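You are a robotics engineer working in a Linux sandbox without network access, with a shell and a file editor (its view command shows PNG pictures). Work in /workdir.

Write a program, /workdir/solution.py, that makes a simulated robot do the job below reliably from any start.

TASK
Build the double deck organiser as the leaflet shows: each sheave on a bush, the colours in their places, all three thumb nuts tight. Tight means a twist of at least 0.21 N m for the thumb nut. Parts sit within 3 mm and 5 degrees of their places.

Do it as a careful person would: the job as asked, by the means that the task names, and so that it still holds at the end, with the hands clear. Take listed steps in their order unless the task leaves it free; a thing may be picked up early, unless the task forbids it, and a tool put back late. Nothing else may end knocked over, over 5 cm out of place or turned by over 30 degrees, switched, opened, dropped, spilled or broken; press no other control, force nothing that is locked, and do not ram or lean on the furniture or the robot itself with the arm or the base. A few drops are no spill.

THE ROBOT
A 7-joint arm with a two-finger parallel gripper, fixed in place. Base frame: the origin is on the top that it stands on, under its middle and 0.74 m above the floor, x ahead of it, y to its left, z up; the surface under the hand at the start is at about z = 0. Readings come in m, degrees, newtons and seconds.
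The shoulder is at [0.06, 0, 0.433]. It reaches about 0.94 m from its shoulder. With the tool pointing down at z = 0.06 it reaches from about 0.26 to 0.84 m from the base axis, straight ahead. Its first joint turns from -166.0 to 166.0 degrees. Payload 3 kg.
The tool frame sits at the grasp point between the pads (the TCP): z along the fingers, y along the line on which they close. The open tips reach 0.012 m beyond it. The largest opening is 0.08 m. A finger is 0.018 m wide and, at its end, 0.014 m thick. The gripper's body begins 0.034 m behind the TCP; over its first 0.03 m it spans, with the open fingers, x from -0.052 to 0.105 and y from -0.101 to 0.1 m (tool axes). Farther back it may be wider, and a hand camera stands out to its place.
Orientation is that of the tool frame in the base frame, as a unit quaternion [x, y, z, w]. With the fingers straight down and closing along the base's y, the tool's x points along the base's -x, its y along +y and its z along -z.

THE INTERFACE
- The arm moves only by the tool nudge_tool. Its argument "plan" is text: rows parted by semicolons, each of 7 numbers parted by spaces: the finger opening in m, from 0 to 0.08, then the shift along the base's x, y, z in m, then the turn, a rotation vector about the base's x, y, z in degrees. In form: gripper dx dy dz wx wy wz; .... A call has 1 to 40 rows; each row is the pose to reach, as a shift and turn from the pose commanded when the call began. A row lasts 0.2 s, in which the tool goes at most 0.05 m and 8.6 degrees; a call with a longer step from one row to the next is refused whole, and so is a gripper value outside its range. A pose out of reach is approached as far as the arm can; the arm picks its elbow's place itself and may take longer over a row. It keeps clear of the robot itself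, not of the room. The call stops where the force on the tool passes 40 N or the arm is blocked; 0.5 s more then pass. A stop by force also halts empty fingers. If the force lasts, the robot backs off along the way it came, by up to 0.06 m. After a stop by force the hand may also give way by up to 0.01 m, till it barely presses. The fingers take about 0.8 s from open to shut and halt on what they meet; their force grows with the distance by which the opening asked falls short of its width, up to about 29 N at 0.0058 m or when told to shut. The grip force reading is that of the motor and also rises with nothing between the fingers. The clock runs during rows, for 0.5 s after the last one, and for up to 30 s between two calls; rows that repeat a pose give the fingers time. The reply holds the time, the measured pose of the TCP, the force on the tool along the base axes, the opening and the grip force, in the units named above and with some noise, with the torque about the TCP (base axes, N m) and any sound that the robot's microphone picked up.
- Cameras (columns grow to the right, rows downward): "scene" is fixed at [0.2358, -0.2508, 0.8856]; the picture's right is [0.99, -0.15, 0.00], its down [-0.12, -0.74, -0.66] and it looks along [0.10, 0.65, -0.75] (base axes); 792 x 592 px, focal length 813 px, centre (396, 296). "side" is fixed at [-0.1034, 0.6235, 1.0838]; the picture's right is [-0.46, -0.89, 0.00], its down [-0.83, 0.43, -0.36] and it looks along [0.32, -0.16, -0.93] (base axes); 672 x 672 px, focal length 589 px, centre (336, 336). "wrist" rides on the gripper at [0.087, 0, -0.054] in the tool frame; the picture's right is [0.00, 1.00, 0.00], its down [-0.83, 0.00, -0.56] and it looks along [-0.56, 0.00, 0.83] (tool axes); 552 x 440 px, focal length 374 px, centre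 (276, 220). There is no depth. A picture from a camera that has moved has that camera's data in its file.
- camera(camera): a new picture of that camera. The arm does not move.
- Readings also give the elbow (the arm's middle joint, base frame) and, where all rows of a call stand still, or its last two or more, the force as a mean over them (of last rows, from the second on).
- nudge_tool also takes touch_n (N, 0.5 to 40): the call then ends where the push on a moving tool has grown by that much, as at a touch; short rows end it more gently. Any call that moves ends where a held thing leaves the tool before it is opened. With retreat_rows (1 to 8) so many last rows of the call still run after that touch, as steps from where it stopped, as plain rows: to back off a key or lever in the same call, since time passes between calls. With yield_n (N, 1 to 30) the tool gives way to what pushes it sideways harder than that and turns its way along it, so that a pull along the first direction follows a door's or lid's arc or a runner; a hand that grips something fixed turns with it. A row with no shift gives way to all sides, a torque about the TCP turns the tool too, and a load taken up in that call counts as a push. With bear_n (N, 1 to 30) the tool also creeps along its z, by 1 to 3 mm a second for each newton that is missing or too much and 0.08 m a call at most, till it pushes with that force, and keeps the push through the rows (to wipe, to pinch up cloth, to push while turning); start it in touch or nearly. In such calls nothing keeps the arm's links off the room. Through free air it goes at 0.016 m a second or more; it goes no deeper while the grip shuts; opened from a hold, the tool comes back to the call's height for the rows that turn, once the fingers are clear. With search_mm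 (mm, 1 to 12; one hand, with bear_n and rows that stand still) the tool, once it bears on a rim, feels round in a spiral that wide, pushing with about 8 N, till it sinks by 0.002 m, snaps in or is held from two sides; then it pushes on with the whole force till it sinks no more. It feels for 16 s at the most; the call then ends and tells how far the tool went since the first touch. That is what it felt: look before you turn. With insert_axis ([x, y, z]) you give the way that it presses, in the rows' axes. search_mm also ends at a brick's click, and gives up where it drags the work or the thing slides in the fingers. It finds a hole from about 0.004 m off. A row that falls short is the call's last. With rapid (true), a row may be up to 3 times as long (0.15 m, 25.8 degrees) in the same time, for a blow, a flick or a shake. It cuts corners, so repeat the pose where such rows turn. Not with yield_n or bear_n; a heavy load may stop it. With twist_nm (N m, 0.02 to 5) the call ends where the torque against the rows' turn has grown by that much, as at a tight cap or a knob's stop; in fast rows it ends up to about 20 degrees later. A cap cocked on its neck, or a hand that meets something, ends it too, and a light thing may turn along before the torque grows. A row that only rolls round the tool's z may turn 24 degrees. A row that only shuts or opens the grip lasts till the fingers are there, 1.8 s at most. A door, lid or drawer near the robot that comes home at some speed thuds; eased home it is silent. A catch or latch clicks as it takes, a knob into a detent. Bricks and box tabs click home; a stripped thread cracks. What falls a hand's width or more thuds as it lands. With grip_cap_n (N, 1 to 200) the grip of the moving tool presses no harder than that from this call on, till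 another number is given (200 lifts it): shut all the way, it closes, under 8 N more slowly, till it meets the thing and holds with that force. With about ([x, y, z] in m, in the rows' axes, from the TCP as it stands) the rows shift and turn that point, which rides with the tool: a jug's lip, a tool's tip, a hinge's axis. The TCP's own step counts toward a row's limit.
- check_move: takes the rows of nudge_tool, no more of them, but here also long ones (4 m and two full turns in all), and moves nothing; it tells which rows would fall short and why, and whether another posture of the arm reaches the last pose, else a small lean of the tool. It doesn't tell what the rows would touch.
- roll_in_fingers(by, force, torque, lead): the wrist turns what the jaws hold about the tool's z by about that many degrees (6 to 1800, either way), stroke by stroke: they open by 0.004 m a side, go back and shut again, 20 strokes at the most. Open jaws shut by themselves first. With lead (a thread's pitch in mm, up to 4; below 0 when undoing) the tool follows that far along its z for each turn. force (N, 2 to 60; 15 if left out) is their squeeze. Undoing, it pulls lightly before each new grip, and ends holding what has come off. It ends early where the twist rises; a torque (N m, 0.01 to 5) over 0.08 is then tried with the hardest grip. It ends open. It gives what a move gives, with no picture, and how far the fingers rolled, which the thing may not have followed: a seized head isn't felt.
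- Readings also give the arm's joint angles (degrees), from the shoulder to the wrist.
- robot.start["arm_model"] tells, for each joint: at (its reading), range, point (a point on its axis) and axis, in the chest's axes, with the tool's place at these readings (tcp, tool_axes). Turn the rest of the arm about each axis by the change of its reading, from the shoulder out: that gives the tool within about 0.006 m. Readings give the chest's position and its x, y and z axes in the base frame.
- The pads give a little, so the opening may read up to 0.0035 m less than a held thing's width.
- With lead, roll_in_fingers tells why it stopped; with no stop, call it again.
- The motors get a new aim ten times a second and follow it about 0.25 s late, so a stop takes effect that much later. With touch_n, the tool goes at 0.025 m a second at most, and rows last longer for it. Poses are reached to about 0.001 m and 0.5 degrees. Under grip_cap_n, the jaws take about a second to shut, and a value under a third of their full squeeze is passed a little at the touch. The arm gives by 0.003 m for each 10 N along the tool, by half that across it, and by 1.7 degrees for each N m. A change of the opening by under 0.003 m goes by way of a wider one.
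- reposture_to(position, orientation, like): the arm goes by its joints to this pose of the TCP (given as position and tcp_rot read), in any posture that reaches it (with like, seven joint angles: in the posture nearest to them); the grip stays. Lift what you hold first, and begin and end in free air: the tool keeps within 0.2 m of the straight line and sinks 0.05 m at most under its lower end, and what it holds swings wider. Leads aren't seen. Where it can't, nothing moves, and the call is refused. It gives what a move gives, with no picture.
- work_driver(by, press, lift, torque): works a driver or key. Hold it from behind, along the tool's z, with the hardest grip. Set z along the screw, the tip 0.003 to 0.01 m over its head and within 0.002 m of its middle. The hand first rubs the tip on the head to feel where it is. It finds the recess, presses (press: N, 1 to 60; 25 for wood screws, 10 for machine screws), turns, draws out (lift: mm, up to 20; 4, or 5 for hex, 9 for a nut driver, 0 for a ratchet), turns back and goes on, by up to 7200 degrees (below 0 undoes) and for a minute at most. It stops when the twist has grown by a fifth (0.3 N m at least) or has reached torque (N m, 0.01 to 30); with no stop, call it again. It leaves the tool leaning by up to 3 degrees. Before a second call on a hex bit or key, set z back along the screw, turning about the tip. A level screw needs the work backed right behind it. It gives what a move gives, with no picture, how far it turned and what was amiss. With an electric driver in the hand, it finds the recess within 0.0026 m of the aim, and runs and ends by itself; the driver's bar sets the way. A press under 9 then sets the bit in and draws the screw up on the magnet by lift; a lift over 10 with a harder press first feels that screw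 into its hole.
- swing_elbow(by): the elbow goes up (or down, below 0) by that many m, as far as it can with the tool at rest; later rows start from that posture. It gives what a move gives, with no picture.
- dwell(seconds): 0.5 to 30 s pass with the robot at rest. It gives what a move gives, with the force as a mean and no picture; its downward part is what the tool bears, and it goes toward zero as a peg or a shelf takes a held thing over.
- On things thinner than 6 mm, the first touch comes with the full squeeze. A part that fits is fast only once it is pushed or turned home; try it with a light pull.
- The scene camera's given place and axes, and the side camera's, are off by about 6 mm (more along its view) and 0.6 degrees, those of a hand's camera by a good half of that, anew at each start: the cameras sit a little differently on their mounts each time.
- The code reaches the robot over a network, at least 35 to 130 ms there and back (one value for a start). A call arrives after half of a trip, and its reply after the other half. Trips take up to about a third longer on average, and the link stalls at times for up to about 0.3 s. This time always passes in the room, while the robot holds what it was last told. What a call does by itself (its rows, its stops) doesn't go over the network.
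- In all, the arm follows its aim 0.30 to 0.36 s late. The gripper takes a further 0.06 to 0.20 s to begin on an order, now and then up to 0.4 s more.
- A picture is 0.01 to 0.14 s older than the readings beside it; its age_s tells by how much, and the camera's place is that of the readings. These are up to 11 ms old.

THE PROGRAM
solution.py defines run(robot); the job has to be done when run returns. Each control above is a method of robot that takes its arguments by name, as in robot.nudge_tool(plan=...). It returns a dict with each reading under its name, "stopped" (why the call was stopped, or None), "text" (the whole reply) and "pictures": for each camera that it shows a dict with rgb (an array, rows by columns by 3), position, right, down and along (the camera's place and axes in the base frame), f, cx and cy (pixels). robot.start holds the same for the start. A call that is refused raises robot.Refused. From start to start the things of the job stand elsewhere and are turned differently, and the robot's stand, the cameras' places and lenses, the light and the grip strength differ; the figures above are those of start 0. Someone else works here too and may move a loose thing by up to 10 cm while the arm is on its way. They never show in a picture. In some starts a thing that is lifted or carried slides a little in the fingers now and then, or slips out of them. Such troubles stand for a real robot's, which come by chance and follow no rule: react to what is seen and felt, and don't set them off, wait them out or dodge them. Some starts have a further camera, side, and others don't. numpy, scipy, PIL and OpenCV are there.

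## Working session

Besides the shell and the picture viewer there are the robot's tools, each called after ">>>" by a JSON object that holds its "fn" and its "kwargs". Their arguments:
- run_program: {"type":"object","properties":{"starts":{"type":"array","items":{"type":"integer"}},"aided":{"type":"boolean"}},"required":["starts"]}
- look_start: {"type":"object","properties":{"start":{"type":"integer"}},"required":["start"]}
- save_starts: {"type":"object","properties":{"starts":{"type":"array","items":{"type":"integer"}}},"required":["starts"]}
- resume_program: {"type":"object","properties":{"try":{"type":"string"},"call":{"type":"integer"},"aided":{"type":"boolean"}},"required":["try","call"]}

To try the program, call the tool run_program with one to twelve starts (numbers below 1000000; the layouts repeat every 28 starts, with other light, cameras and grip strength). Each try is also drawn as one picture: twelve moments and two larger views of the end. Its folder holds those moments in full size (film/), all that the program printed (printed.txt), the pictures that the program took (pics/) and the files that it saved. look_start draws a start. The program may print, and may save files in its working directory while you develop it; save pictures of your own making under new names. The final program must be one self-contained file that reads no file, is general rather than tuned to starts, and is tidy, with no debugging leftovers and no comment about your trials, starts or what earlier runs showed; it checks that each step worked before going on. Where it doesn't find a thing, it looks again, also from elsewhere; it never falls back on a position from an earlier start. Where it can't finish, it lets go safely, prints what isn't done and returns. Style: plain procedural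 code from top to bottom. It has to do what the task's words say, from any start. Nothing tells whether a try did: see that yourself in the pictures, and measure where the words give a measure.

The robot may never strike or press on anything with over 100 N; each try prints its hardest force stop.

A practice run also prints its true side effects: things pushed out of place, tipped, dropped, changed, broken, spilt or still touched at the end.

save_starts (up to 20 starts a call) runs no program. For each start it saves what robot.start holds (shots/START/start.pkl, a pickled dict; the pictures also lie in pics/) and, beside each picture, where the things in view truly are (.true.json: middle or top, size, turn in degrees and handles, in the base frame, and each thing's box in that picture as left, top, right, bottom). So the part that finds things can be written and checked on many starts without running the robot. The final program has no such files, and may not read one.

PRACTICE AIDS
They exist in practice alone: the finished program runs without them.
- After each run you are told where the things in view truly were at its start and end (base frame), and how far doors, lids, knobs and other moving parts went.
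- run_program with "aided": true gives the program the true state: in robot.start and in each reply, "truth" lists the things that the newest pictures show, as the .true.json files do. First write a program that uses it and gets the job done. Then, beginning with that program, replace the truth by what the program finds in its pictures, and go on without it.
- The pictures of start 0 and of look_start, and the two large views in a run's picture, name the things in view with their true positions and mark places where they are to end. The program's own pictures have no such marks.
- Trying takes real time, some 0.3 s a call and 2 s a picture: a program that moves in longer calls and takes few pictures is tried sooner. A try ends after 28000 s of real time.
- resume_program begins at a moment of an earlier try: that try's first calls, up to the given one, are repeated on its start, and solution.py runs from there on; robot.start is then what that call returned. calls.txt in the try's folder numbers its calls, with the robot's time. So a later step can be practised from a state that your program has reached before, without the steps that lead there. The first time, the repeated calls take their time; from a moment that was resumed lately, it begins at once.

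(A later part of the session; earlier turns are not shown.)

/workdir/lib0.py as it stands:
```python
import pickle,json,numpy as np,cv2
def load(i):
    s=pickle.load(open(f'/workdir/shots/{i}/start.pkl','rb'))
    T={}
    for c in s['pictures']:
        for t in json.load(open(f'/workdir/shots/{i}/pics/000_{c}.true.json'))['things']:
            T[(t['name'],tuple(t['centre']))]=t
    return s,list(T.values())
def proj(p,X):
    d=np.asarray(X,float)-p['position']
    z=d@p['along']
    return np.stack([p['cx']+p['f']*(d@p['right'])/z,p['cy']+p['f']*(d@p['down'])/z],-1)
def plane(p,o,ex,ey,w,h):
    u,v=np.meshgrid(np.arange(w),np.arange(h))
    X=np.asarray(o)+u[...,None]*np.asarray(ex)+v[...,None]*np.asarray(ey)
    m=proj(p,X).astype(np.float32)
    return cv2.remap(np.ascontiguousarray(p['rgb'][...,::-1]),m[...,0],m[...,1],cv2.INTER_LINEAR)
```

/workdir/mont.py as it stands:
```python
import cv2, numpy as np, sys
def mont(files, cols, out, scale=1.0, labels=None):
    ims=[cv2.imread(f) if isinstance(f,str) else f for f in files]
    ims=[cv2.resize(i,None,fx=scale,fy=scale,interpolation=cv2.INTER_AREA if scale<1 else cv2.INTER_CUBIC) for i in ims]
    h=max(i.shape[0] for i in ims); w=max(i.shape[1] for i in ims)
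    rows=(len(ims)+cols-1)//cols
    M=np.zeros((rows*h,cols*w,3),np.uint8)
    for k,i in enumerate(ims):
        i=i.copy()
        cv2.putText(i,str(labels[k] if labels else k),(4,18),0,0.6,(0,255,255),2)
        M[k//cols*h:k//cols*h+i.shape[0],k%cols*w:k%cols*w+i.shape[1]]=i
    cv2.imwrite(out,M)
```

View /workdir/v/a.png

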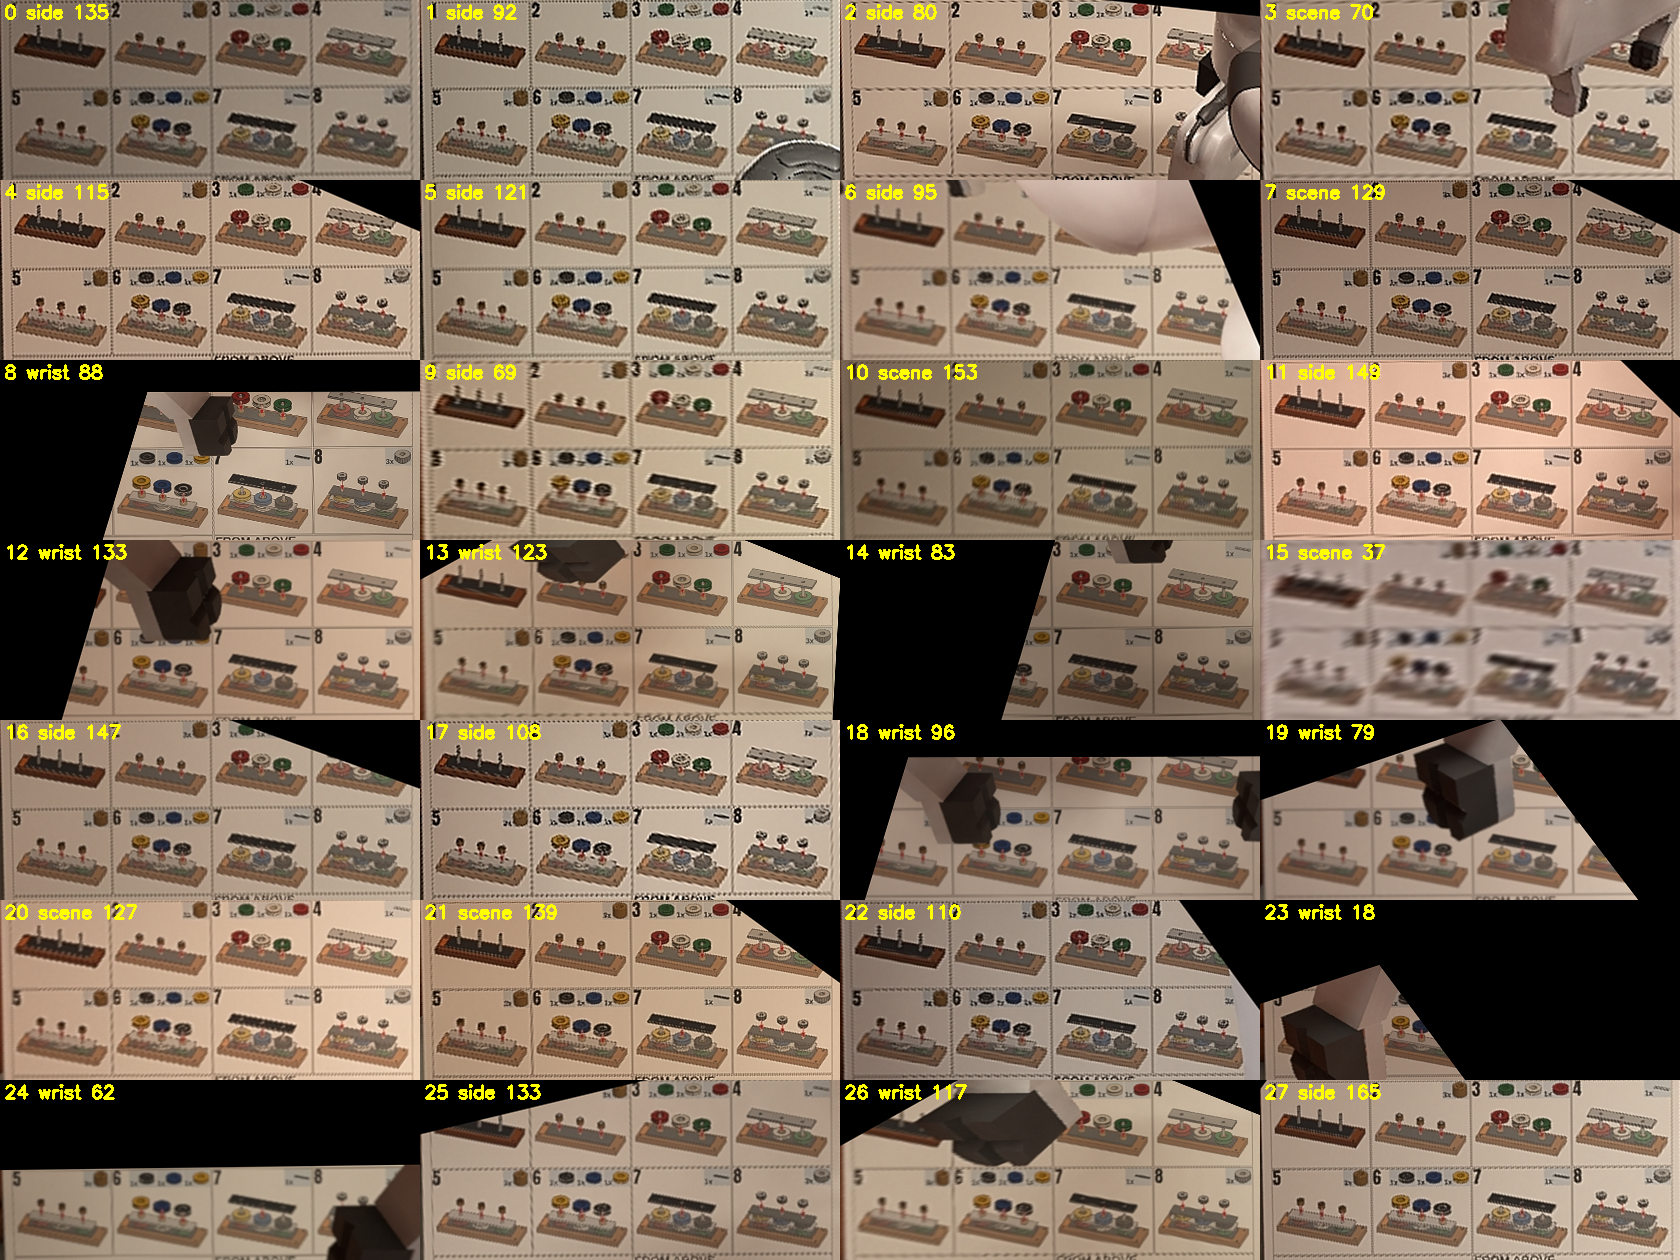

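```bash
cd /workdir
cat > t.py <<'E'
from lib0 import *
for i in [1,3,7,13,19]:
    s,T=load(i); print(i,np.load(f'base{i}.npy').round(4))
    if i in(1,19):
        for t in T: print('  ',t['name'],t['centre'],t.get('size'),t.get('turn'))
print(s.keys()); print(s['arm_model'])
E
python t.py
```

```text
1 [ 3.7510e-01  4.2490e-01  1.5719e+00  2.3690e-01  7.7900e-02  1.5800e-02
  1.8900e-01  4.8800e-02  2.1000e-02  1.1020e-01  3.0000e-02  3.1000e-03
  6.2000e-02  8.0000e-02  3.0000e-03  0.0000e+00  4.0000e-03 -3.6000e-03
  5.0000e-04 -8.7000e-03  4.5000e-03 -6.5000e-03]
   axle bush [0.03, 0.427, 0.008] [0.02, 0.02, 0.015] None
   red sheave [0.085, 0.32, 0.007] [0.05, 0.05, 0.014] None
   axle bush [0.124, 0.539, 0.008] [0.02, 0.02, 0.015] None
   white sheave [0.246, 0.279, 0.007] [0.05, 0.05, 0.014] None
   axle bush [0.414, 0.254, 0.008] [0.02, 0.02, 0.015] None
   green sheave [0.17, 0.244, 0.007] [0.05, 0.05, 0.014] None
   middle plate [0.188, 0.425, 0.017] [0.19, 0.04, 0.006] None
   axle bush [0.021, 0.545, 0.008] [0.02, 0.02, 0.015] None
   yellow sheave [0.272, 0.158, 0.007] [0.05, 0.05, 0.014] None
   axle bush [0.09, 0.404, 0.008] [0.02, 0.02, 0.015] None
   blue sheave [0.321, 0.243, 0.007] [0.05, 0.05, 0.014] None
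   axle bush [0.27, 0.55, 0.008] [0.02, 0.02, 0.015] None
   black sheave [0.531, 0.132, 0.007] [0.05, 0.05, 0.014] None
   cover plate [0.262, 0.425, 0.017] [0.19, 0.04, 0.006] None
   thumb nut [0.395, 0.644, 0.008] [0.028, 0.028, 0.015] None
   thumb nut [0.092, 0.676, 0.008] [0.028, 0.028, 0.015] None
3 [ 0.566   0.0354  0.7862  0.2383  0.0786  0.0142  0.1894  0.0493  0.0202
  0.1108  0.0301  0.0028  0.062   0.08    0.003   0.     -0.0011  0.0015
  0.0031 -0.0039  0.0033 -0.0032]
7 [ 3.5500e-02 -5.6540e-01  2.3557e+00  2.3710e-01  7.8000e-02  1.5100e-02
  1.8880e-01  4.8800e-02  2.0300e-02  1.1030e-01  3.0200e-02  3.0000e-03
  6.2000e-02  8.0000e-02  3.0000e-03  0.0000e+00 -2.0000e-04 -1.7000e-03
 -4.0000e-03 -1.2000e-03  3.7000e-03  4.3000e-03]
13 [ 3.7470e-01 -3.3820e-01  3.1439e+00  2.3730e-01  7.7200e-02  1.5300e-02
  1.8940e-01  5.1500e-02  1.4200e-02  1.0790e-01  3.0300e-02  5.5000e-03
  6.2000e-02  8.0000e-02  3.0000e-03  0.0000e+00  1.9000e-03 -2.1000e-03
 -3.7000e-03 -6.6000e-03  2.2000e-03  2.9000e-03]
19 [ 0.5753  0.0251  0.7861  0.2379  0.0785  0.0138  0.1938  0.0508  0.0139
  0.1097  0.0303  0.0056  0.062   0.08    0.003   0.      0.0017 -0.001
  0.002   0.0042  0.0038 -0.0051]
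   axle bush [0.567, 0.407, 0.008] [0.02, 0.02, 0.015] None
   red sheave [0.339, 0.042, 0.007] [0.05, 0.05, 0.014] None
   axle bush [0.588, -0.031, 0.008] [0.02, 0.02, 0.015] None
   white sheave [0.466, -0.253, 0.007] [0.05, 0.05, 0.014] None
   axle bush [0.396, 0.384, 0.008] [0.02, 0.02, 0.015] None
   green sheave [0.348, 0.269, 0.007] [0.05, 0.05, 0.014] None
   middle plate [0.459, 0.184, 0.017] [0.19, 0.04, 0.006] None
   axle bush [0.446, 0.332, 0.008] [0.02, 0.02, 0.015] None
   yellow sheave [0.369, -0.103, 0.007] [0.05, 0.05, 0.014] None
   axle bush [0.565, 0.261, 0.008] [0.02, 0.02, 0.015] None
   blue sheave [0.428, -0.153, 0.007] [0.05, 0.05, 0.014] None
   axle bush [0.674, 0.166, 0.008] [0.02, 0.02, 0.015] None
   black sheave [0.25, 0.093, 0.007] [0.05, 0.05, 0.014] None
   cover plate [0.513, 0.133, 0.017] [0.19, 0.04, 0.006] None
   thumb nut [0.713, 0.203, 0.008] [0.028, 0.028, 0.015] None
   thumb nut [0.748, 0.133, 0.008] [0.028, 0.028, 0.015] None
dict_keys(['stopped', 'text', 'clock', 'position', 'tcp_rot', 'force', 'ft_torque', 'opening', 'gripper_force', 'joint angles', 'elbow', 'chest position', 'chest axes', 'pictures', 'arm_model'])
{'at': [23.97, -24.84, -7.63, 154.15, -4.14, 50.58, 19.68], 'range': [[-164.0, 164.0], [-99.0, 99.0], [-164.0, 164.0], [6.0, 174.0], [-164.0, 164.0], [-33.0, 179.0], [-209.0, 119.0]], 'point': [[0.06, 0.0, 0.0], [0.06, 0.0, 0.0], [-0.0613, -0.0539, 0.2868], [0.0109, -0.0338, 0.3211], [0.3415, 0.078, 0.1409], [0.3415, 0.078, 0.1409], [0.4243, 0.1077, 0.0338]], 'axis': [[0.0, 0.0, 1.0], [-0.4063, 0.9137, 0.0], [-0.3839, -0.1707, 0.9075], [-0.2926, 0.9546, 0.0558], [0.7274, 0.2601, -0.635], [-0.3367, 0.9416, 0.0], [-0.0001, 0.0, -1.0]], 'slides': [False, False, False, False, False, False, False], 'tcp': [0.4243, 0.1077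, -0.0662], 'tool_axes': [[-1.0, 0.0002, 0.0001], [0.0002, 1.0, 0.0], [-0.0001, 0.0, -1.0]]}
```

>>> {"fn": "look_start", "kwargs": {"start": 19}}

```text
clock: 0.0
position: [0.4242, 0.1075, 0.3668]
tcp_rot: [0.0, 1.0, 0.0, 0.0]
force: [0.5, -0.8, -0.7]
ft_torque: [-0.01, 0.0, 0.01]
opening: 0.08
gripper_force: 0.1
joint angles: [24.0, -24.8, -7.6, 154.1, -4.1, 50.6, 19.7]
elbow: [0.0117, -0.0379, 0.7537]
chest position: [-0.0002, 0.0001, 0.433]
chest axes: [[1.0, -0.0002, 0.0], [0.0002, 1.0, 0.0], [0.0, 0.0, 1.0]]
pictures: runs/009_start19/pics/000_scene.png, runs/009_start19/pics/000_wrist.png, runs/009_start19/pics/000_side.png
```

```bash
cd /workdir; python -c "
from mont import mont
mont(['runs/009_start19/pics/000_scene.png','runs/009_start19/pics/000_side.png'],2,'v/a.png')"
```

```text
(no output)
```

View /workdir/v/a.png

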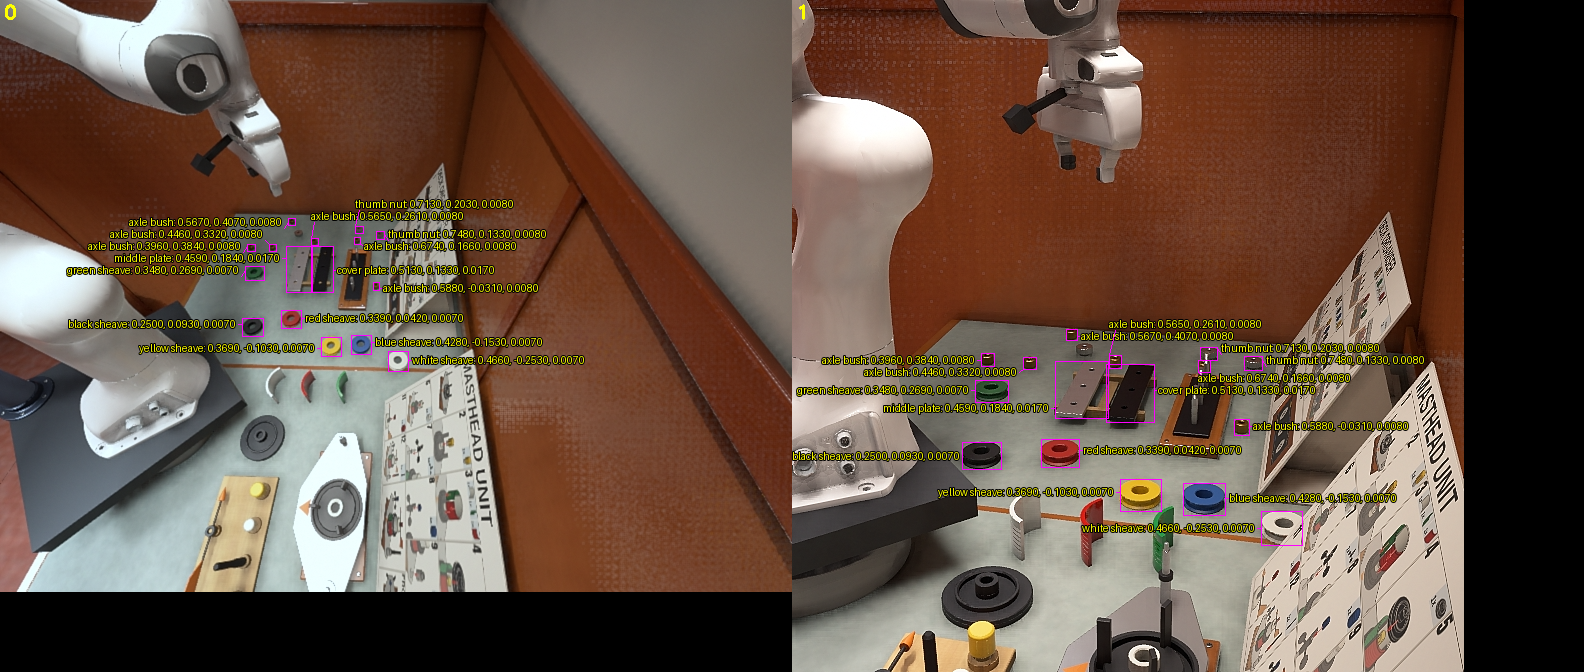

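```bash
cd /workdir; cat > solution.py <<'E'
import numpy as np, pickle
from scipy.spatial.transform import Rotation as Rot
def run(robot):
    st={'r':robot.start,'g':0.08}
    T=robot.start['truth']
    L=open('log.txt','w'); log=[]
    st['cmd']=np.array(robot.start['position'])
    def down(yaw,tilt=0): return Rot.from_euler('z',yaw,degrees=True)*Rot.from_euler('y',tilt,degrees=True)*Rot.from_quat([0,1,0,0])
    def note(tag,r):
        print(tag,r['clock'],r['position'],r['tcp_rot'],'F',r['force'],r['ft_torque'],'o',r['opening'],r['gripper_force'],r['stopped'],file=L,flush=True)
    def go(p,R,g=None,step=0.035,hold=0,tag='',**k):
        if g is not None: st['g']=g
        g=st['g']
        r=st['r']; d=np.array(p)-r['position']; w=(R*Rot.from_quat(r['tcp_rot']).inv()).as_rotvec(degrees=True)
        n=int(max(1,np.ceil(1.5*np.linalg.norm(d)/step),np.ceil(1.5*np.linalg.norm(w)/8)))
        t=np.minimum(1,np.arange(1,n+hold+1)/n); t=t*t*(3-2*t)
        rows=[f"{g} "+" ".join(f"{v:.5f}" for v in np.r_[d,w]*s) for s in t]
        r=st['r']=robot.nudge_tool(plan=";".join(rows),**k)
        st['cmd']=st['cmd']+d
        note(f"{tag} err {np.round((np.array(r['position'])-p)*1e3,1)} cmd {np.round((np.array(r['position'])-st['cmd'])*1e3,1)}",r)
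        if k: print(r['text'],file=L)
        return r
    def grip(g):
        st['g']=g; r=st['r']=robot.nudge_tool(plan=f"{g} 0 0 0 0 0 0"); note('grip',r)
    def pic(c='wrist'):
        r=robot.camera(camera=c); log.append((st['r'],r)); return r
    stud=[np.array([0.375,0.425+s*0.062,0]) for s in (1,0,-1)]
    Z=np.array([0,0,1.])
    def get(n): return [np.array(t['centre'])*[1,1,0] for t in T if t['name']==n]
    def do(p,k,w,zg,zend,yaw=90,yaw2=90,zb=0):
        R=down(yaw)
        go(p+Z*0.16,R,min(0.08,w+0.02),tag='over')
        go(p+Z*0.05,R); go(p+Z*zg,R,step=0.015,tag='down'); r=st['r']
        grip(0.0); off=np.array(st['r']['position'])-p
        go(p+Z*0.16,R,step=0.025,tag='lift')
        R=down(yaw2); off=down(yaw2-yaw+0).apply([0,0,0])+Rot.from_euler('z',yaw2-yaw,degrees=True).apply(off*[1,0,0] if yaw==0 else off*[0,1,0])
        q=stud[k]+off
        go(q+Z*0.16,R,tag='carry'); go(q+Z*(0.078+zg-zb+0.005),R,step=0.02,tag='above'); go(q+Z*(0.078+zg-zb+0.004),R,tag='fine'); pic()
        r=go(q+Z*zend,R,step=0.008,tag='insert',touch_n=5)
        return q,R
    def rel(q,R,w):
        grip(min(0.08,w+0.012)); go(q+Z*0.12,R,tag='up'); r=pic()
    B=get('axle bush')
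    B=[B[i] for i in (5,2,1,4,0,3)] if 0 else B
    for k in range(3):
        q,R=do(B[k],k,0.02,0.014,0.048); rel(q,R,0.02)
    for k,c in enumerate(['red','white','green']):
        q,R=do(get(c+' sheave')[0],k,0.05,0.015,0.046); rel(q,R,0.05)
    q,R=do(get('middle plate')[0],1,0.04,0.024,0.048,zb=0.014); rel(q,R,0.04)
    for k in range(3):
        q,R=do(B[k+3],k,0.02,0.014,0.055); rel(q,R,0.02)
    for k,c in enumerate(['yellow','blue','black']):
        q,R=do(get(c+' sheave')[0],k,0.05,0.015,0.057); rel(q,R,0.05)
    q,R=do(get('cover plate')[0],1,0.04,0.024,0.068,zb=0.014); rel(q,R,0.04)
    pic('scene'); pic('side')
    pickle.dump(log,open('log.pkl','wb'))
E
```

```text
(no output)
```

>>> {"fn": "run_program", "kwargs": {"starts": [1], "aided": true}}

```text
start 1: the program ran to its end; ended at 305 s after 184 calls; force stops 1, the hardest at 40 N; side effects: none; picture: runs/010_start1/film.png
truly, at the start (base frame, m): axle bush middle [0.03, 0.427, 0.008], turned -16.0 degrees; red sheave middle [0.085, 0.32, 0.007], turned 130.0 degrees; axle bush middle [0.124, 0.539, 0.008], turned -1.0 degrees; white sheave middle [0.246, 0.279, 0.007], turned 9.0 degrees; axle bush middle [0.414, 0.254, 0.008], turned 2.0 degrees; green sheave middle [0.17, 0.244, 0.007], turned -68.0 degrees; middle plate middle [0.188, 0.425, 0.017], turned -90.0 degrees; axle bush middle [0.021, 0.545, 0.008], turned -73.0 degrees; yellow sheave middle [0.272, 0.158, 0.007], turned -90.0 degrees; axle bush middle [0.09, 0.404, 0.008], turned -51.0 degrees; blue sheave middle [0.321, 0.243, 0.007], turned 14.0 degrees; axle bush middle [0.27, 0.55, 0.008], turned 123.0 degrees; black sheave middle [0.531, 0.132, 0.007], turned 81.0 degrees; cover plate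 middle [0.262, 0.425, 0.017], turned -90.0 degrees; thumb nut middle [0.395, 0.644, 0.008], turned -132.0 degrees; thumb nut middle [0.092, 0.676, 0.008], turned 96.0 degrees
truly, at the end (base frame, m): red sheave middle [0.085, 0.32, 0.007], turned 130.0 degrees; white sheave middle [0.375, 0.424, 0.029], turned 9.0 degrees; green sheave middle [0.375, 0.363, 0.029], turned -68.0 degrees; middle plate middle [0.375, 0.426, 0.04], turned -90.0 degrees; yellow sheave middle [0.375, 0.487, 0.05], turned -90.0 degrees; blue sheave middle [0.375, 0.425, 0.05], turned 12.0 degrees; axle bush middle [0.375, 0.363, 0.051], turned 139.0 degrees; black sheave middle [0.376, 0.362, 0.05], turned 79.0 degrees; cover plate middle [0.375, 0.424, 0.061], turned -90.0 degrees; thumb nut middle [0.395, 0.644, 0.008], turned -132.0 degrees; thumb nut middle [0.092, 0.676, 0.008], turned 96.0 degrees; thumb nut middle [0.254, 0.607, 0.008], turned 17.0 degrees; plate rest middle [0.225, 0.425, 0.007], turned -90.0 degrees; leaflet middle [0.579, 0.431, 0.133], turned -89.0 degrees; green lens middle [0.38, 0.072, 0.025], turned -90.0 degrees; red lens middle [0.3, 0.072, 0.025], turned -90.0 degrees
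```

```bash
cd /workdir; cut -c1-230 runs/010_start1/log.txt | head -90
```

```text
over err [-0.8  0.6 -0.3] cmd [-0.8  0.6 -0.3] 4.2 [0.0292, 0.4276, 0.1597] [-0.706, 0.708, 0.0, -0.002] F [0.6, -0.3, 0.2] [0.01, 0.02, 0.04] o 0.0399 0.2 None
 err [1.4 0.7 0.1] cmd [ 0.6  1.3 -0.2] 6.0 [0.0314, 0.4277, 0.0501] [0.708, -0.706, 0.0, -0.001] F [0.1, -1.0, 0.7] [-0.01, 0.0, -0.01] o 0.0399 0.0 None
down err [-0.9 -2.8 -1. ] cmd [-0.3 -1.5 -1.2] 7.5 [0.0291, 0.4242, 0.013] [0.708, -0.706, 0.0, -0.001] F [-0.2, -0.2, 0.2] [0.0, 0.0, -0.04] o 0.0399 0.0 None
grip 8.8 [0.0291, 0.4242, 0.013] [0.708, -0.706, 0.0, -0.001] F [0.2, -0.5, 0.3] [-0.01, 0.0, -0.04] o 0.019 29.2 None
lift err [0.7 0.3 0.5] cmd [ 0.4 -1.2 -0.7] 11.4 [0.0307, 0.4273, 0.1605] [-0.706, 0.708, 0.001, 0.002] F [-1.1, 0.4, -0.5] [-0.03, 0.0, 0.0] o 0.019 28.7 None
carry err [-0.2  0.5 -0.6] cmd [ 0.2 -0.7 -1.3] 15.1 [0.3748, 0.4847, 0.1594] [-0.706, 0.708, -0.003, -0.002] F [-0.9, -0.4, 0.1] [-0.02, 0.01, -0.01] o 0.019 28.5 None
above err [-0.3  0.   2.1] cmd [-0.1 -0.7  0.8] 16.9 [0.3747, 0.4842, 0.0991] [-0.706, 0.708, 0.001, 0.0] F [-0.3, -0.4, -0.1] [-0.01, 0.04, 0.0] o 0.019 28.9 None
fine err [-0.5 -0.1  0.3] cmd [-0.6 -0.8  1.1] 17.8 [0.3745, 0.4841, 0.0963] [0.709, -0.705, -0.001, 0.0] F [0.2, 0.0, -0.9] [-0.02, -0.04, 0.0] o 0.019 28.5 None
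insert err [ 0.2  0.1 -1.1] cmd [-0.4 -0.7 -0. ] 21.0 [0.3752, 0.4843, 0.0469] [-0.706, 0.708, 0.001, -0.001] F [-0.9, -0.2, 0.1] [-0.04, 0.0, 0.02] o 0.019 28.8 None
clock: 21.0
position: [0.3752, 0.4843, 0.0469]
tcp_rot: [-0.706, 0.708, 0.001, -0.001]
force: [-0.9, -0.2, 0.1]
ft_torque: [-0.04, 0.0, 0.02]
opening: 0.019
gripper_force: 28.8
joint angles: [50.5, 46.9, 5.3, 114.0, -11.1, 19.6, -25.4]
elbow: [0.2375, 0.227, 0.589]
joints allow a turn about the tool's z of: [190.0, -220.0]
chest position: [0.0, -0.0, 0.433]
chest axes: [[1.0, 0.0, 0.0], [0.0, 1.0, 0.0], [0.0, 0.0, 1.0]]
grip 22.1 [0.3755, 0.4842, 0.0469] [-0.706, 0.708, 0.001, -0.001] F [0.5, -0.4, 0.2] [0.01, 0.02, 0.01] o 0.0318 0.1 None
up err [-0.9 -1.1  1.2] cmd [-1.  -1.9  1.2] 23.7 [0.3741, 0.4831, 0.1212] [-0.706, 0.708, 0.001, -0.001] F [0.7, 0.4, -0.4] [0.02, 0.01, 0.0] o 0.0318 0.1 None
over err [ 1.2  1.2 -1.7] cmd [ 0.2 -0.7 -0.5] 26.9 [0.1252, 0.5402, 0.1583] [0.71, -0.705, 0.001, -0.003] F [-0.8, 0.8, 0.2] [-0.01, -0.03, 0.01] o 0.04 0.0 None
 err [-0.1  1.1  1.5] cmd [0.1 0.4 1. ] 28.7 [0.1239, 0.5401, 0.0515] [-0.707, 0.707, -0.002, 0.001] F [0.7, 0.4, 0.5] [0.02, -0.01, 0.01] o 0.04 0.0 None
down err [ 0.5 -0.9 -0.2] cmd [ 0.6 -0.5  0.8] 30.2 [0.1245, 0.5381, 0.0138] [-0.707, 0.707, 0.0, -0.004] F [-0.3, 1.0, 0.6] [-0.01, 0.03, 0.0] o 0.04 0.2 None
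grip 31.6 [0.1245, 0.5382, 0.0139] [-0.707, 0.707, 0.0, -0.004] F [0.7, -0.2, 0.3] [0.02, 0.0, 0.03] o 0.0191 29.3 None
lift err [ 0.6  0.3 -0.9] cmd [ 1.2 -0.1 -0. ] 34.2 [0.1246, 0.5393, 0.1591] [-0.707, 0.707, 0.0, 0.003] F [-0.8, 0.2, 0.2] [-0.01, -0.01, -0.04] o 0.0191 29.1 None
carry err [-3.2  2.1 -0.4] cmd [-2.   2.  -0.4] 37.4 [0.3718, 0.4263, 0.1596] [0.707, -0.707, -0.002, 0.001] F [-0.7, 0.0, -0.9] [0.0, 0.0, -0.03] o 0.0191 29.4 None
above err [ 2.1 -1.5  1.6] cmd [0.1 0.5 1.2] 39.1 [0.3771, 0.4227, 0.0986] [-0.707, 0.707, 0.001, 0.002] F [-0.1, -0.3, -0.3] [-0.02, 0.01, -0.02] o 0.0191 29.2 None
fine err [-0.7 -1.9 -0.3] cmd [-0.6 -1.4  0.9] 40.0 [0.3743, 0.4223, 0.0957] [0.707, -0.707, 0.002, 0.004] F [-0.4, 0.4, -1.0] [0.01, -0.01, 0.01] o 0.0191 29.3 None
insert err [-0.1  0.4  1.2] cmd [-0.7 -1.   2.1] 43.3 [0.3749, 0.4246, 0.0492] [0.707, -0.707, 0.0, -0.001] F [0.3, -2.1, -1.3] [-0.01, 0.01, 0.04] o 0.0191 28.9 stopped in row 9: the force on the tool changed by as much as was as
clock: 43.3
position: [0.3749, 0.4246, 0.0492]
tcp_rot: [0.707, -0.707, 0.0, -0.001]
force: [0.3, -2.1, -1.3]
ft_torque: [-0.01, 0.01, 0.04]
opening: 0.0191
gripper_force: 28.9
joint angles: [48.4, 42.3, 3.5, 124.6, -10.5, 13.2, -28.8]
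elbow: [0.2397, 0.2093, 0.6127]
joints allow a turn about the tool's z of: [200.0, -220.0]
chest position: [0.0, -0.0, 0.433]
chest axes: [[1.0, 0.0, 0.0], [0.0, 1.0, 0.0], [0.0, 0.0, 1.0]]
stopped in row 9: the force on the tool changed by as much as was asked; the commanded pose now lies on the row's line, as far along as the tool got
grip 44.4 [0.3754, 0.4261, 0.0504] [-0.707, 0.708, 0.0, 0.001] F [-0.3, -0.3, 0.5] [-0.03, 0.0, 0.01] o 0.0324 0.1 None
up err [ 0.9 -2.4  0.1] cmd [ 0.7 -1.9  3.4] 45.8 [0.3759, 0.4218, 0.1201] [-0.707, 0.708, 0.0, 0.001] F [0.4, 0.0, 0.0] [0.01, 0.01, 0.0] o 0.0324 0.1 None
over err [-1.4  1.5 -2.2] cmd [-0.7 -0.4  1.2] 48.2 [0.4126, 0.2555, 0.1578] [-0.707, 0.708, 0.001, 0.002] F [-0.3, -0.2, 0.1] [0.03, 0.0, -0.03] o 0.0401 0.0 None
 err [ 0.6  0.1 31.7] cmd [-0.1 -0.3 32.9] 49.8 [0.4146, 0.2541, 0.0817] [0.707, -0.707, 0.0, 0.0] F [-0.2, 0.0, -0.1] [0.04, -0.02, -0.01] o 0.0401 0.1 stopped in row 5: the force on the tool passed its limit at 40 N (the reading
down err [-0.1  0.4  0.2] cmd [-0.2  0.1 33.1] 52.0 [0.4139, 0.2544, 0.0142] [0.707, -0.707, 0.002, -0.002] F [-0.8, 1.0, 2.0] [0.0, -0.22, -0.02] o 0.0401 0.0 None
grip 53.3 [0.4145, 0.2545, 0.0144] [-0.706, 0.708, -0.002, 0.0] F [-0.7, -2.1, 0.2] [0.03, -0.11, -0.08] o 0.0192 28.7 None
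lift err [-0.3 -1.  -0.4] cmd [ 0.1 -0.8 32.9] 55.9 [0.4137, 0.253, 0.1596] [-0.707, 0.707, 0.0, -0.002] F [0.2, -0.1, -0.4] [-0.02, 0.02, 0.03] o 0.0192 28.7 None
carry err [-0.8  0.3  2. ] cmd [-0.7 -0.5 34.9] 57.8 [0.3742, 0.3638, 0.162] [-0.707, 0.707, 0.002, 0.002] F [0.1, 0.5, 0.3] [-0.01, 0.02, 0.01] o 0.0192 28.7 None
above err [ 1.6  1.2 -1.2] cmd [ 0.9  0.7 33.7] 59.5 [0.3766, 0.3647, 0.0958] [0.707, -0.707, 0.002, 0.0] F [-0.4, 0.5, -0.7] [0.02, -0.02, 0.0] o 0.0192 28.9 None
fine err [-0.9  0.2 -0.4] cmd [ 0.   0.9 33.3] 60.5 [0.3741, 0.3637, 0.0956] [0.707, -0.707, -0.003, -0.001] F [0.4, -0.4, -0.6] [-0.02, -0.01, 0.02] o 0.0192 28.5 None
insert err [-0.7 -0.3 42.3] cmd [-0.7  0.6 75.6] 62.0 [0.3743, 0.3632, 0.0903] [0.707, -0.707, -0.003, 0.0] F [0.6, 0.1, 0.1] [0.02, -0.03, 0.01] o 0.0192 29.0 stopped in row 4: the force on the tool changed by as much as was aske
clock: 62.0
position: [0.3743, 0.3632, 0.0903]
tcp_rot: [0.707, -0.707, -0.003, 0.0]
force: [0.6, 0.1, 0.1]
ft_torque: [0.02, -0.03, 0.01]
opening: 0.0192
gripper_force: 29.0
joint angles: [39.8, 32.2, 6.4, 136.6, -15.6, 11.8, -29.5]
elbow: [0.24, 0.1587, 0.6574]
joints allow a turn about the tool's z of: [210.0, -210.0]
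chest position: [0.0, -0.0, 0.433]
chest axes: [[1.0, 0.0, 0.0], [0.0, 1.0, 0.0], [0.0, 0.0, 1.0]]
stops so far: 1, the hardest at 40 N
stopped in row 4: the force on the tool changed by as much as was asked; the commanded pose now lies on the row's line, as far along as the tool got
grip 63.8 [0.3734, 0.363, 0.0903] [0.707, -0.707, -0.003, -0.001] F [0.7, -0.4, 0.4] [0.0, 0.02, 0.01] o 0.0319 0.0 None
up err [-1.  -0.4  0.8] cmd [-2.6  0.  76.4] 65.0 [0.374, 0.3631, 0.1208] [0.707, -0.707, 0.002, 0.001] F [0.0, -0.9, 0.7] [-0.01, 0.02, -0.02] o 0.0319 0.0 None
over err [-0.8 -0.1 -1.4] cmd [-3.4 -0.1 75. ] 68.4 [0.0842, 0.3199, 0.1586] [0.707, -0.707, 0.002, 0.001] F [0.1, 0.0, -0.6] [0.0, -0.01, -0.01] o 0.0703 0.1 None
 err [ 1.2  2.4 -0.2] cmd [-2.2  2.3 74.8] 70.2 [0.0862, 0.3224, 0.0498] [-0.706, 0.708, 0.002, 0.001] F [1.0, 0.6, -0.3] [0.01, -0.01, -0.03] o 0.0703 0.1 None
down err [ 0.8  1.7 26.4] cmd [ -1.4   4.  101.2] 71.3 [0.0858, 0.3217, 0.0414] [-0.706, 0.708, 0.002, 0.001] F [0.2, 0.3, 0.2] [-0.04, 0.0, 0.02] o 0.0703 0.1 None
grip 73.1 [0.0859, 0.3216, 0.0414] [-0.706, 0.708, 0.002, 0.001] F [0.1, -0.3, 0.6] [0.03, -0.04, 0.04] o 0.0002 21.7 None
lift err [ 1.6 -0.9 -0.3] cmd [  0.3   3.  100.9] 75.4 [0.0866, 0.3191, 0.1597] [0.709, -0.705, -0.001, 0.003] F [0.2, 1.1, -0.2] [0.0, -0.01, 0.01] o 0.0002 21.8 None
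carry err [ 0.4 -0.8  1.9] cmd [  0.7   2.2 102.8] 79.2 [0.3754, 0.4878, 0.1619] [-0.707, 0.707, -0.001, -0.001] F [-0.5, -0.1, 0.2] [0.0, -0.01, -0.02] o 0.0002 22.0 None
above err [-0.4 -0.7 -1.7] cmd [  0.3   1.5 101.1] 80.9 [0.3746, 0.4879, 0.0963] [-0.707, 0.707, 0.001, 0.004] F [0.0, -0.5, 0.3] [0.0, -0.03, 0.01] o 0.0002 21.7 None
fine err [0.  0.8 0.4] cmd [  0.3   2.3 101.5] 81.9 [0.375, 0.4894, 0.0974] [0.707, -0.707, 0.002, 0.002] F [0.2, 0.3, 0.5] [0.04, 0.03, 0.0] o 0.0002 21.8 None
insert err [ 0.8  0.8 44.2] cmd [  1.1   3.1 145.7] 83.5 [0.3758, 0.4894, 0.0902] [0.707, -0.707, 0.001, 0.002] F [-0.1, -0.3, 0.6] [0.01, 0.03, -0.02] o 0.0002 21.8 stopped in row 4: the force on the tool changed by as much as wa
clock: 83.5
position: [0.3758, 0.4894, 0.0902]
tcp_rot: [0.707, -0.707, 0.001, 0.002]
force: [-0.1, -0.3, 0.6]
ft_torque: [0.01, 0.03, -0.02]
opening: 0.0002
gripper_force: 21.8
joint angles: [45.8, 41.5, 10.0, 115.7, -16.5, 24.4, -21.5]
elbow: [0.2387, 0.2045, 0.6172]
```

View /workdir/runs/010_start1/film.png

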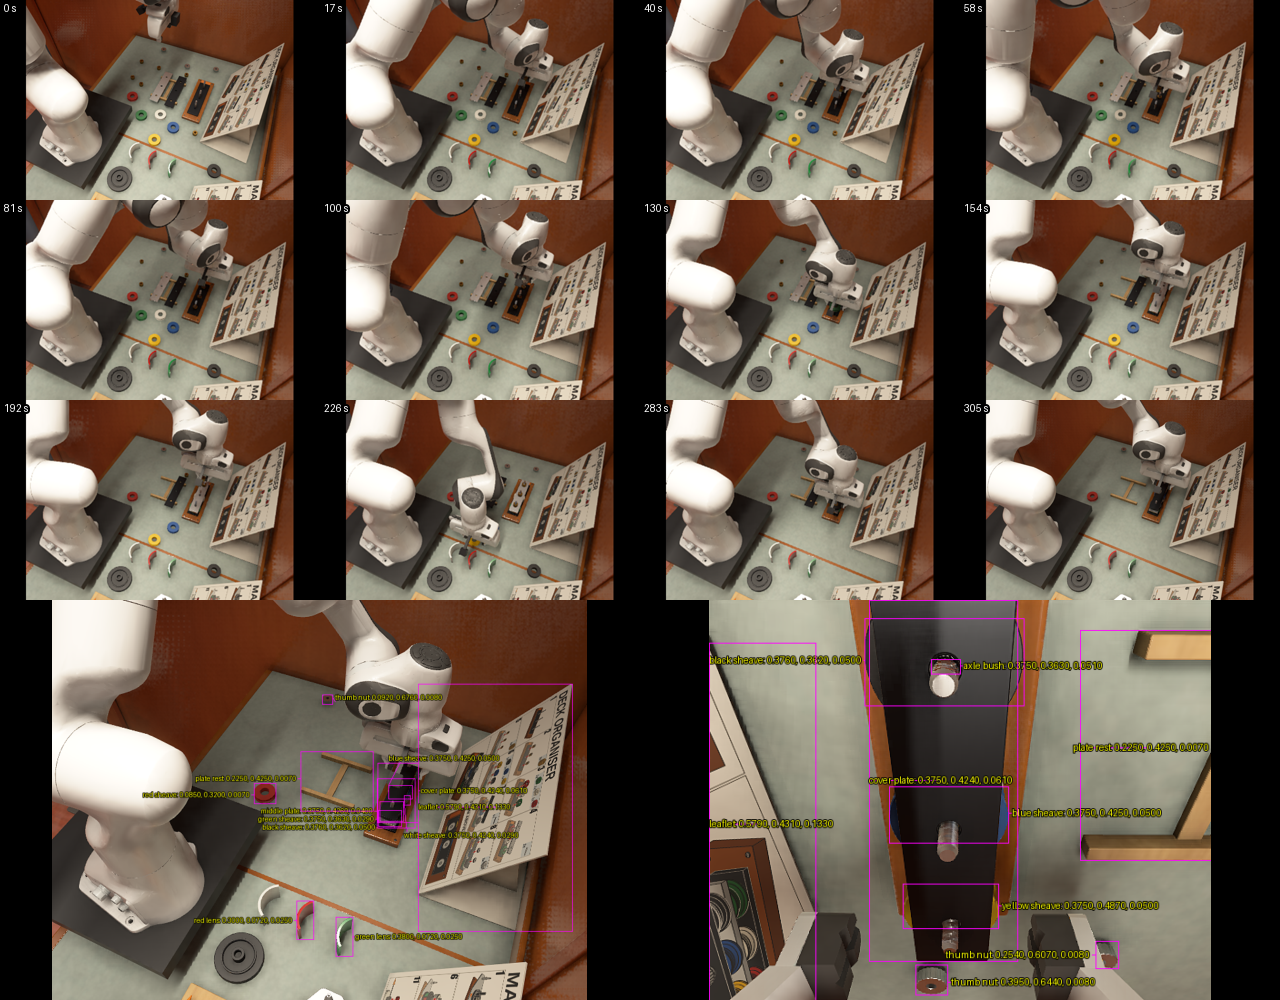

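```bash
cd /workdir; grep -E '^(insert|fine|down)' runs/010_start1/log.txt | cut -c1-200 | tail -33; grep stopped runs/010_start1/log.txt | grep -v err | sort | uniq -c;  tail -3 runs/010_start1/calls.txt | cut -c1-200
cp solution.py mech1.py
python - <<'E'
s=open('/workdir/mech1.py').read()
a=s.index("    B=get('axle bush')")
s=s[:a]+'''    N=[np.array(p) for p in ([0.395,0.644,0],[0.092,0.676,0],[0.254,0.607,0])]
    st['g']=0.05
    for k in range(3):
        q,R=do(N[k],k,0.028,0.014,0.07)
        if k==0:
            r=go(st['r']['position'],R,hold=3,tag='search',bear_n=8,search_mm=3); pic()
        for it in range(3):
            r=st['r']=robot.roll_in_fingers(by=[1800,1800,-400][k] if it==0 else 1800,force=15,torque=0.3,lead=1.25); print(r['text'],file=L); pic()
            if 'twist' in r['text'].split('chest axes')[-1] and 0: break
        go(q+Z*0.12,R,0.05,tag='up'); pic()
    pic('scene'); pic('side')
    pickle.dump(log,open('log.pkl','wb'))
'''
open('/workdir/solution.py','w').write(s)
E
```

```text
down err [ 0.8  1.7 26.4] cmd [ -1.4   4.  101.2] 71.3 [0.0858, 0.3217, 0.0414] [-0.706, 0.708, 0.002, 0.001] F [0.2, 0.3, 0.2] [-0.04, 0.0, 0.02] o 0.0703 0.1 None
fine err [0.  0.8 0.4] cmd [  0.3   2.3 101.5] 81.9 [0.375, 0.4894, 0.0974] [0.707, -0.707, 0.002, 0.002] F [0.2, 0.3, 0.5] [0.04, 0.03, 0.0] o 0.0002 21.8 None
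insert err [ 0.8  0.8 44.2] cmd [  1.1   3.1 145.7] 83.5 [0.3758, 0.4894, 0.0902] [0.707, -0.707, 0.001, 0.002] F [-0.1, -0.3, 0.6] [0.01, 0.03, -0.02] o 0.0002 21.8 stopped in row 4: the force on the
down err [-0.2  0.   0.8] cmd [  0.2   5.1 146.5] 92.5 [0.2458, 0.279, 0.0158] [-0.706, 0.708, 0.002, 0.002] F [1.1, -0.2, -1.1] [0.01, 0.01, -0.05] o 0.0701 0.1 None
fine err [-0.6 -0.4  0. ] cmd [  0.5   4.8 146.3] 102.4 [0.3744, 0.4245, 0.097] [0.708, -0.706, 0.0, 0.0] F [-1.0, -0.1, 0.0] [0.02, -0.01, 0.0] o 0.0487 29.1 None
insert err [ 0.  -1.4  0.2] cmd [  0.5   3.4 146.5] 105.8 [0.375, 0.4235, 0.0462] [0.708, -0.707, 0.0, 0.0] F [-0.6, -0.4, -0.5] [0.04, -0.01, -0.03] o 0.0487 28.8 None
down err [-0.1  1.3 -0.3] cmd [-1.000e-01  3.900e+00  1.452e+02] 116.5 [0.1699, 0.2453, 0.0147] [0.708, -0.707, -0.001, 0.0] F [1.0, 0.0, 0.8] [0.0, 0.01, -0.01] o 0.0696 0.0 None
fine err [-0.8 -0.2  0.3] cmd [ -0.5   3.4 146.3] 126.5 [0.3742, 0.364, 0.0973] [0.708, -0.707, -0.001, 0.0] F [0.4, -0.5, -0.7] [0.02, 0.01, -0.03] o 0.0494 28.6 None
insert err [ 0.1  0.4 -0.2] cmd [ -0.4   3.8 146.1] 129.8 [0.3751, 0.3646, 0.0458] [0.708, -0.707, -0.001, 0.0] F [-0.3, 0.1, 0.3] [0.01, 0.03, -0.01] o 0.0494 28.9 None
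down err [ 1.8  0.2 -0.4] cmd [ -0.8   3.2 145.4] 138.3 [0.1898, 0.4252, 0.0236] [-0.707, 0.707, 0.001, 0.002] F [0.4, 0.3, -0.7] [-0.03, -0.02, 0.01] o 0.0602 0.0 None
fine err [ 0.6 -0.2 -0.7] cmd [  0.4   3.2 145.6] 148.3 [0.3756, 0.4249, 0.0913] [-0.707, 0.707, 0.001, -0.001] F [0.5, -0.2, -2.0] [-0.01, 0.01, 0.02] o 0.0401 29.1 None
insert err [0.3 0.7 0.8] cmd [  0.7   3.9 146.4] 151.2 [0.3753, 0.4258, 0.0488] [0.71, -0.705, 0.001, -0.003] F [-0.8, -0.2, 0.2] [-0.01, 0.01, -0.05] o 0.0401 29.3 None
down err [ 0.3 -2.5 -0.3] cmd [ -0.5   4.4 146.7] 161.7 [0.0213, 0.5425, 0.0137] [0.71, -0.705, 0.001, 0.002] F [0.4, -0.3, 0.3] [-0.01, 0.02, -0.01] o 0.0398 0.0 None
fine err [ 0.8 -0.1 -0.2] cmd [ -0.4   2.4 146.4] 172.2 [0.3758, 0.4843, 0.0958] [0.708, -0.706, -0.001, 0.001] F [-0.4, 0.2, 0.4] [-0.02, -0.03, 0.0] o 0.0189 29.0 None
insert err [0.3 0.2 2.9] cmd [-1.000e-01  2.600e+00  1.493e+02] 174.9 [0.3753, 0.4846, 0.0579] [0.708, -0.707, 0.001, 0.0] F [-1.2, -3.3, -1.8] [0.0, 0.0, 0.03] o 0.0189 28.7 stopped in row 8: the for
down err [-1.9  1.8  0.2] cmd [ -0.5   4.9 150.2] 184.8 [0.0881, 0.4058, 0.0142] [-0.705, 0.709, -0.001, -0.003] F [0.7, 0.0, 0.0] [0.02, -0.02, -0.02] o 0.0399 0.1 None
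fine err [ 0.3 -0.2 -0.6] cmd [ -0.3   2.1 151.2] 194.8 [0.3753, 0.4265, 0.0954] [0.708, -0.706, 0.0, -0.001] F [0.4, -0.4, -0.2] [0.01, 0.0, -0.01] o 0.0188 29.1 None
insert err [ 0.8  0.4 35.8] cmd [  0.5   2.5 187. ] 196.2 [0.3758, 0.4271, 0.0908] [-0.704, 0.71, 0.002, -0.002] F [0.3, 0.2, -0.1] [0.02, 0.0, 0.0] o 0.0188 28.7 stopped in row 4: the force on the to
down err [-0.6  0.3 -0.1] cmd [ -0.7   3.7 186. ] 204.5 [0.2694, 0.5503, 0.0139] [-0.705, 0.709, -0.001, 0.001] F [-0.4, 0.9, 0.0] [0.0, 0.02, 0.01] o 0.0399 0.1 None
fine err [0.2 0.1 0.6] cmd [  1.    2.7 188. ] 213.8 [0.3752, 0.3634, 0.0966] [0.709, -0.705, 0.004, -0.001] F [-0.1, 0.4, -0.1] [0.01, 0.0, 0.0] o 0.0188 29.5 None
insert err [-0.2  0.4  1.7] cmd [  0.8   3.1 189.7] 216.7 [0.3748, 0.3637, 0.0567] [-0.706, 0.708, 0.001, -0.003] F [0.6, 0.0, 1.1] [0.0, -0.03, 0.02] o 0.0188 28.6 stopped in row 8: the force on the 
down err [1.2 0.5 0.6] cmd [  0.6   3.9 189.5] 225.5 [0.2732, 0.1585, 0.0156] [-0.706, 0.708, -0.001, -0.001] F [0.0, -0.9, 0.0] [-0.03, -0.01, 0.01] o 0.07 0.1 None
fine err [ 0.8 -0.6  0.5] cmd [  0.6   2.8 189.9] 236.5 [0.3758, 0.4869, 0.0975] [-0.706, 0.708, 0.0, 0.0] F [-0.2, -0.4, -0.2] [0.0, -0.01, -0.01] o 0.0493 28.8 None
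insert err [-0.4  0.8 14.6] cmd [2.000e-01 3.600e+00 2.045e+02] 238.8 [0.3746, 0.4883, 0.0716] [-0.706, 0.708, 0.0, 0.0] F [1.1, -0.1, 0.0] [0.0, -0.03, 0.0] o 0.0493 28.5 stopped in row 7: the force 
down err [ 0.7  0.4 -0.2] cmd [  1.7   2.7 204.5] 247.9 [0.3217, 0.2434, 0.0148] [-0.706, 0.708, 0.001, 0.004] F [0.6, -0.9, -0.6] [0.02, -0.02, 0.0] o 0.0703 0.1 None
fine err [ 0.3 -0.7  0. ] cmd [ -0.9   2.6 204.8] 257.7 [0.3753, 0.4248, 0.097] [0.708, -0.706, -0.001, 0.001] F [-0.7, 0.3, -0.2] [-0.02, 0.03, 0.0] o 0.0487 29.2 None
insert err [ 1.   0.6 12.5] cmd [1.000e-01 3.200e+00 2.173e+02] 260.0 [0.376, 0.4261, 0.0695] [-0.705, 0.709, -0.001, 0.001] F [-2.7, -0.2, -0.7] [-0.02, 0.03, -0.02] o 0.0487 29.2 stopped in row 7: t
down err [-1.2 -1.6 10.1] cmd [ -1.2   1.1 228.6] 269.6 [0.5298, 0.1304, 0.0251] [-0.691, 0.722, -0.036, -0.011] F [-16.3, 0.4, 26.3] [-2.45, -1.02, -1.5] o 0.0696 0.0 None
fine err [-0.5  0.2 -1. ] cmd [-1.000e-01  2.600e+00  2.182e+02] 280.2 [0.3745, 0.3618, 0.096] [0.707, -0.707, 0.001, 0.001] F [0.1, -0.3, -0.2] [-0.02, 0.01, 0.0] o 0.0482 29.3 None
insert err [0.9 0.6 9.3] cmd [  0.8   3.2 227.5] 282.8 [0.3759, 0.3622, 0.0663] [-0.707, 0.707, 0.0, 0.001] F [-2.1, 1.8, -0.1] [0.03, 0.02, -0.02] o 0.0482 29.1 stopped in row 8: the force on the too
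down err [-0.5  1.4 -1.2] cmd [  0.7   4.4 226.8] 291.1 [0.2615, 0.4264, 0.0228] [0.708, -0.706, 0.001, 0.0] F [0.9, -0.5, -0.1] [0.0, 0.02, 0.01] o 0.06 0.1 None
fine err [ 0.3 -0.6 -0.1] cmd [-1.000e-01  4.100e+00  2.275e+02] 300.1 [0.3753, 0.4255, 0.0919] [-0.705, 0.709, -0.002, 0.002] F [-0.1, 0.0, -0.8] [0.05, 0.0, 0.0] o 0.0395 28.8 None
insert err [ 0.1 -1.   5.4] cmd [ -0.    3.1 232.9] 302.1 [0.3751, 0.4251, 0.0734] [0.709, -0.705, 0.0, 0.001] F [0.1, 1.3, -2.2] [0.05, -0.01, 0.0] o 0.0395 28.6 stopped in row 5: the force on the to
      3 stopped in row 4: the force on the tool changed by as much as was asked; the commanded pose now lies on the row's line, as far along as the tool got
      1 stopped in row 5: the force on the tool changed by as much as was asked; the commanded pose now lies on the row's line, as far along as the tool got
      2 stopped in row 7: the force on the tool changed by as much as was asked; the commanded pose now lies on the row's line, as far along as the tool got
      3 stopped in row 8: the force on the tool changed by as much as was asked; the commanded pose now lies on the row's line, as far along as the tool got
      1 stopped in row 9: the force on the tool changed by as much as was asked; the commanded pose now lies on the row's line, as far along as the tool got
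182 304.5 s camera
183 304.6 s camera
184 304.7 s camera
```

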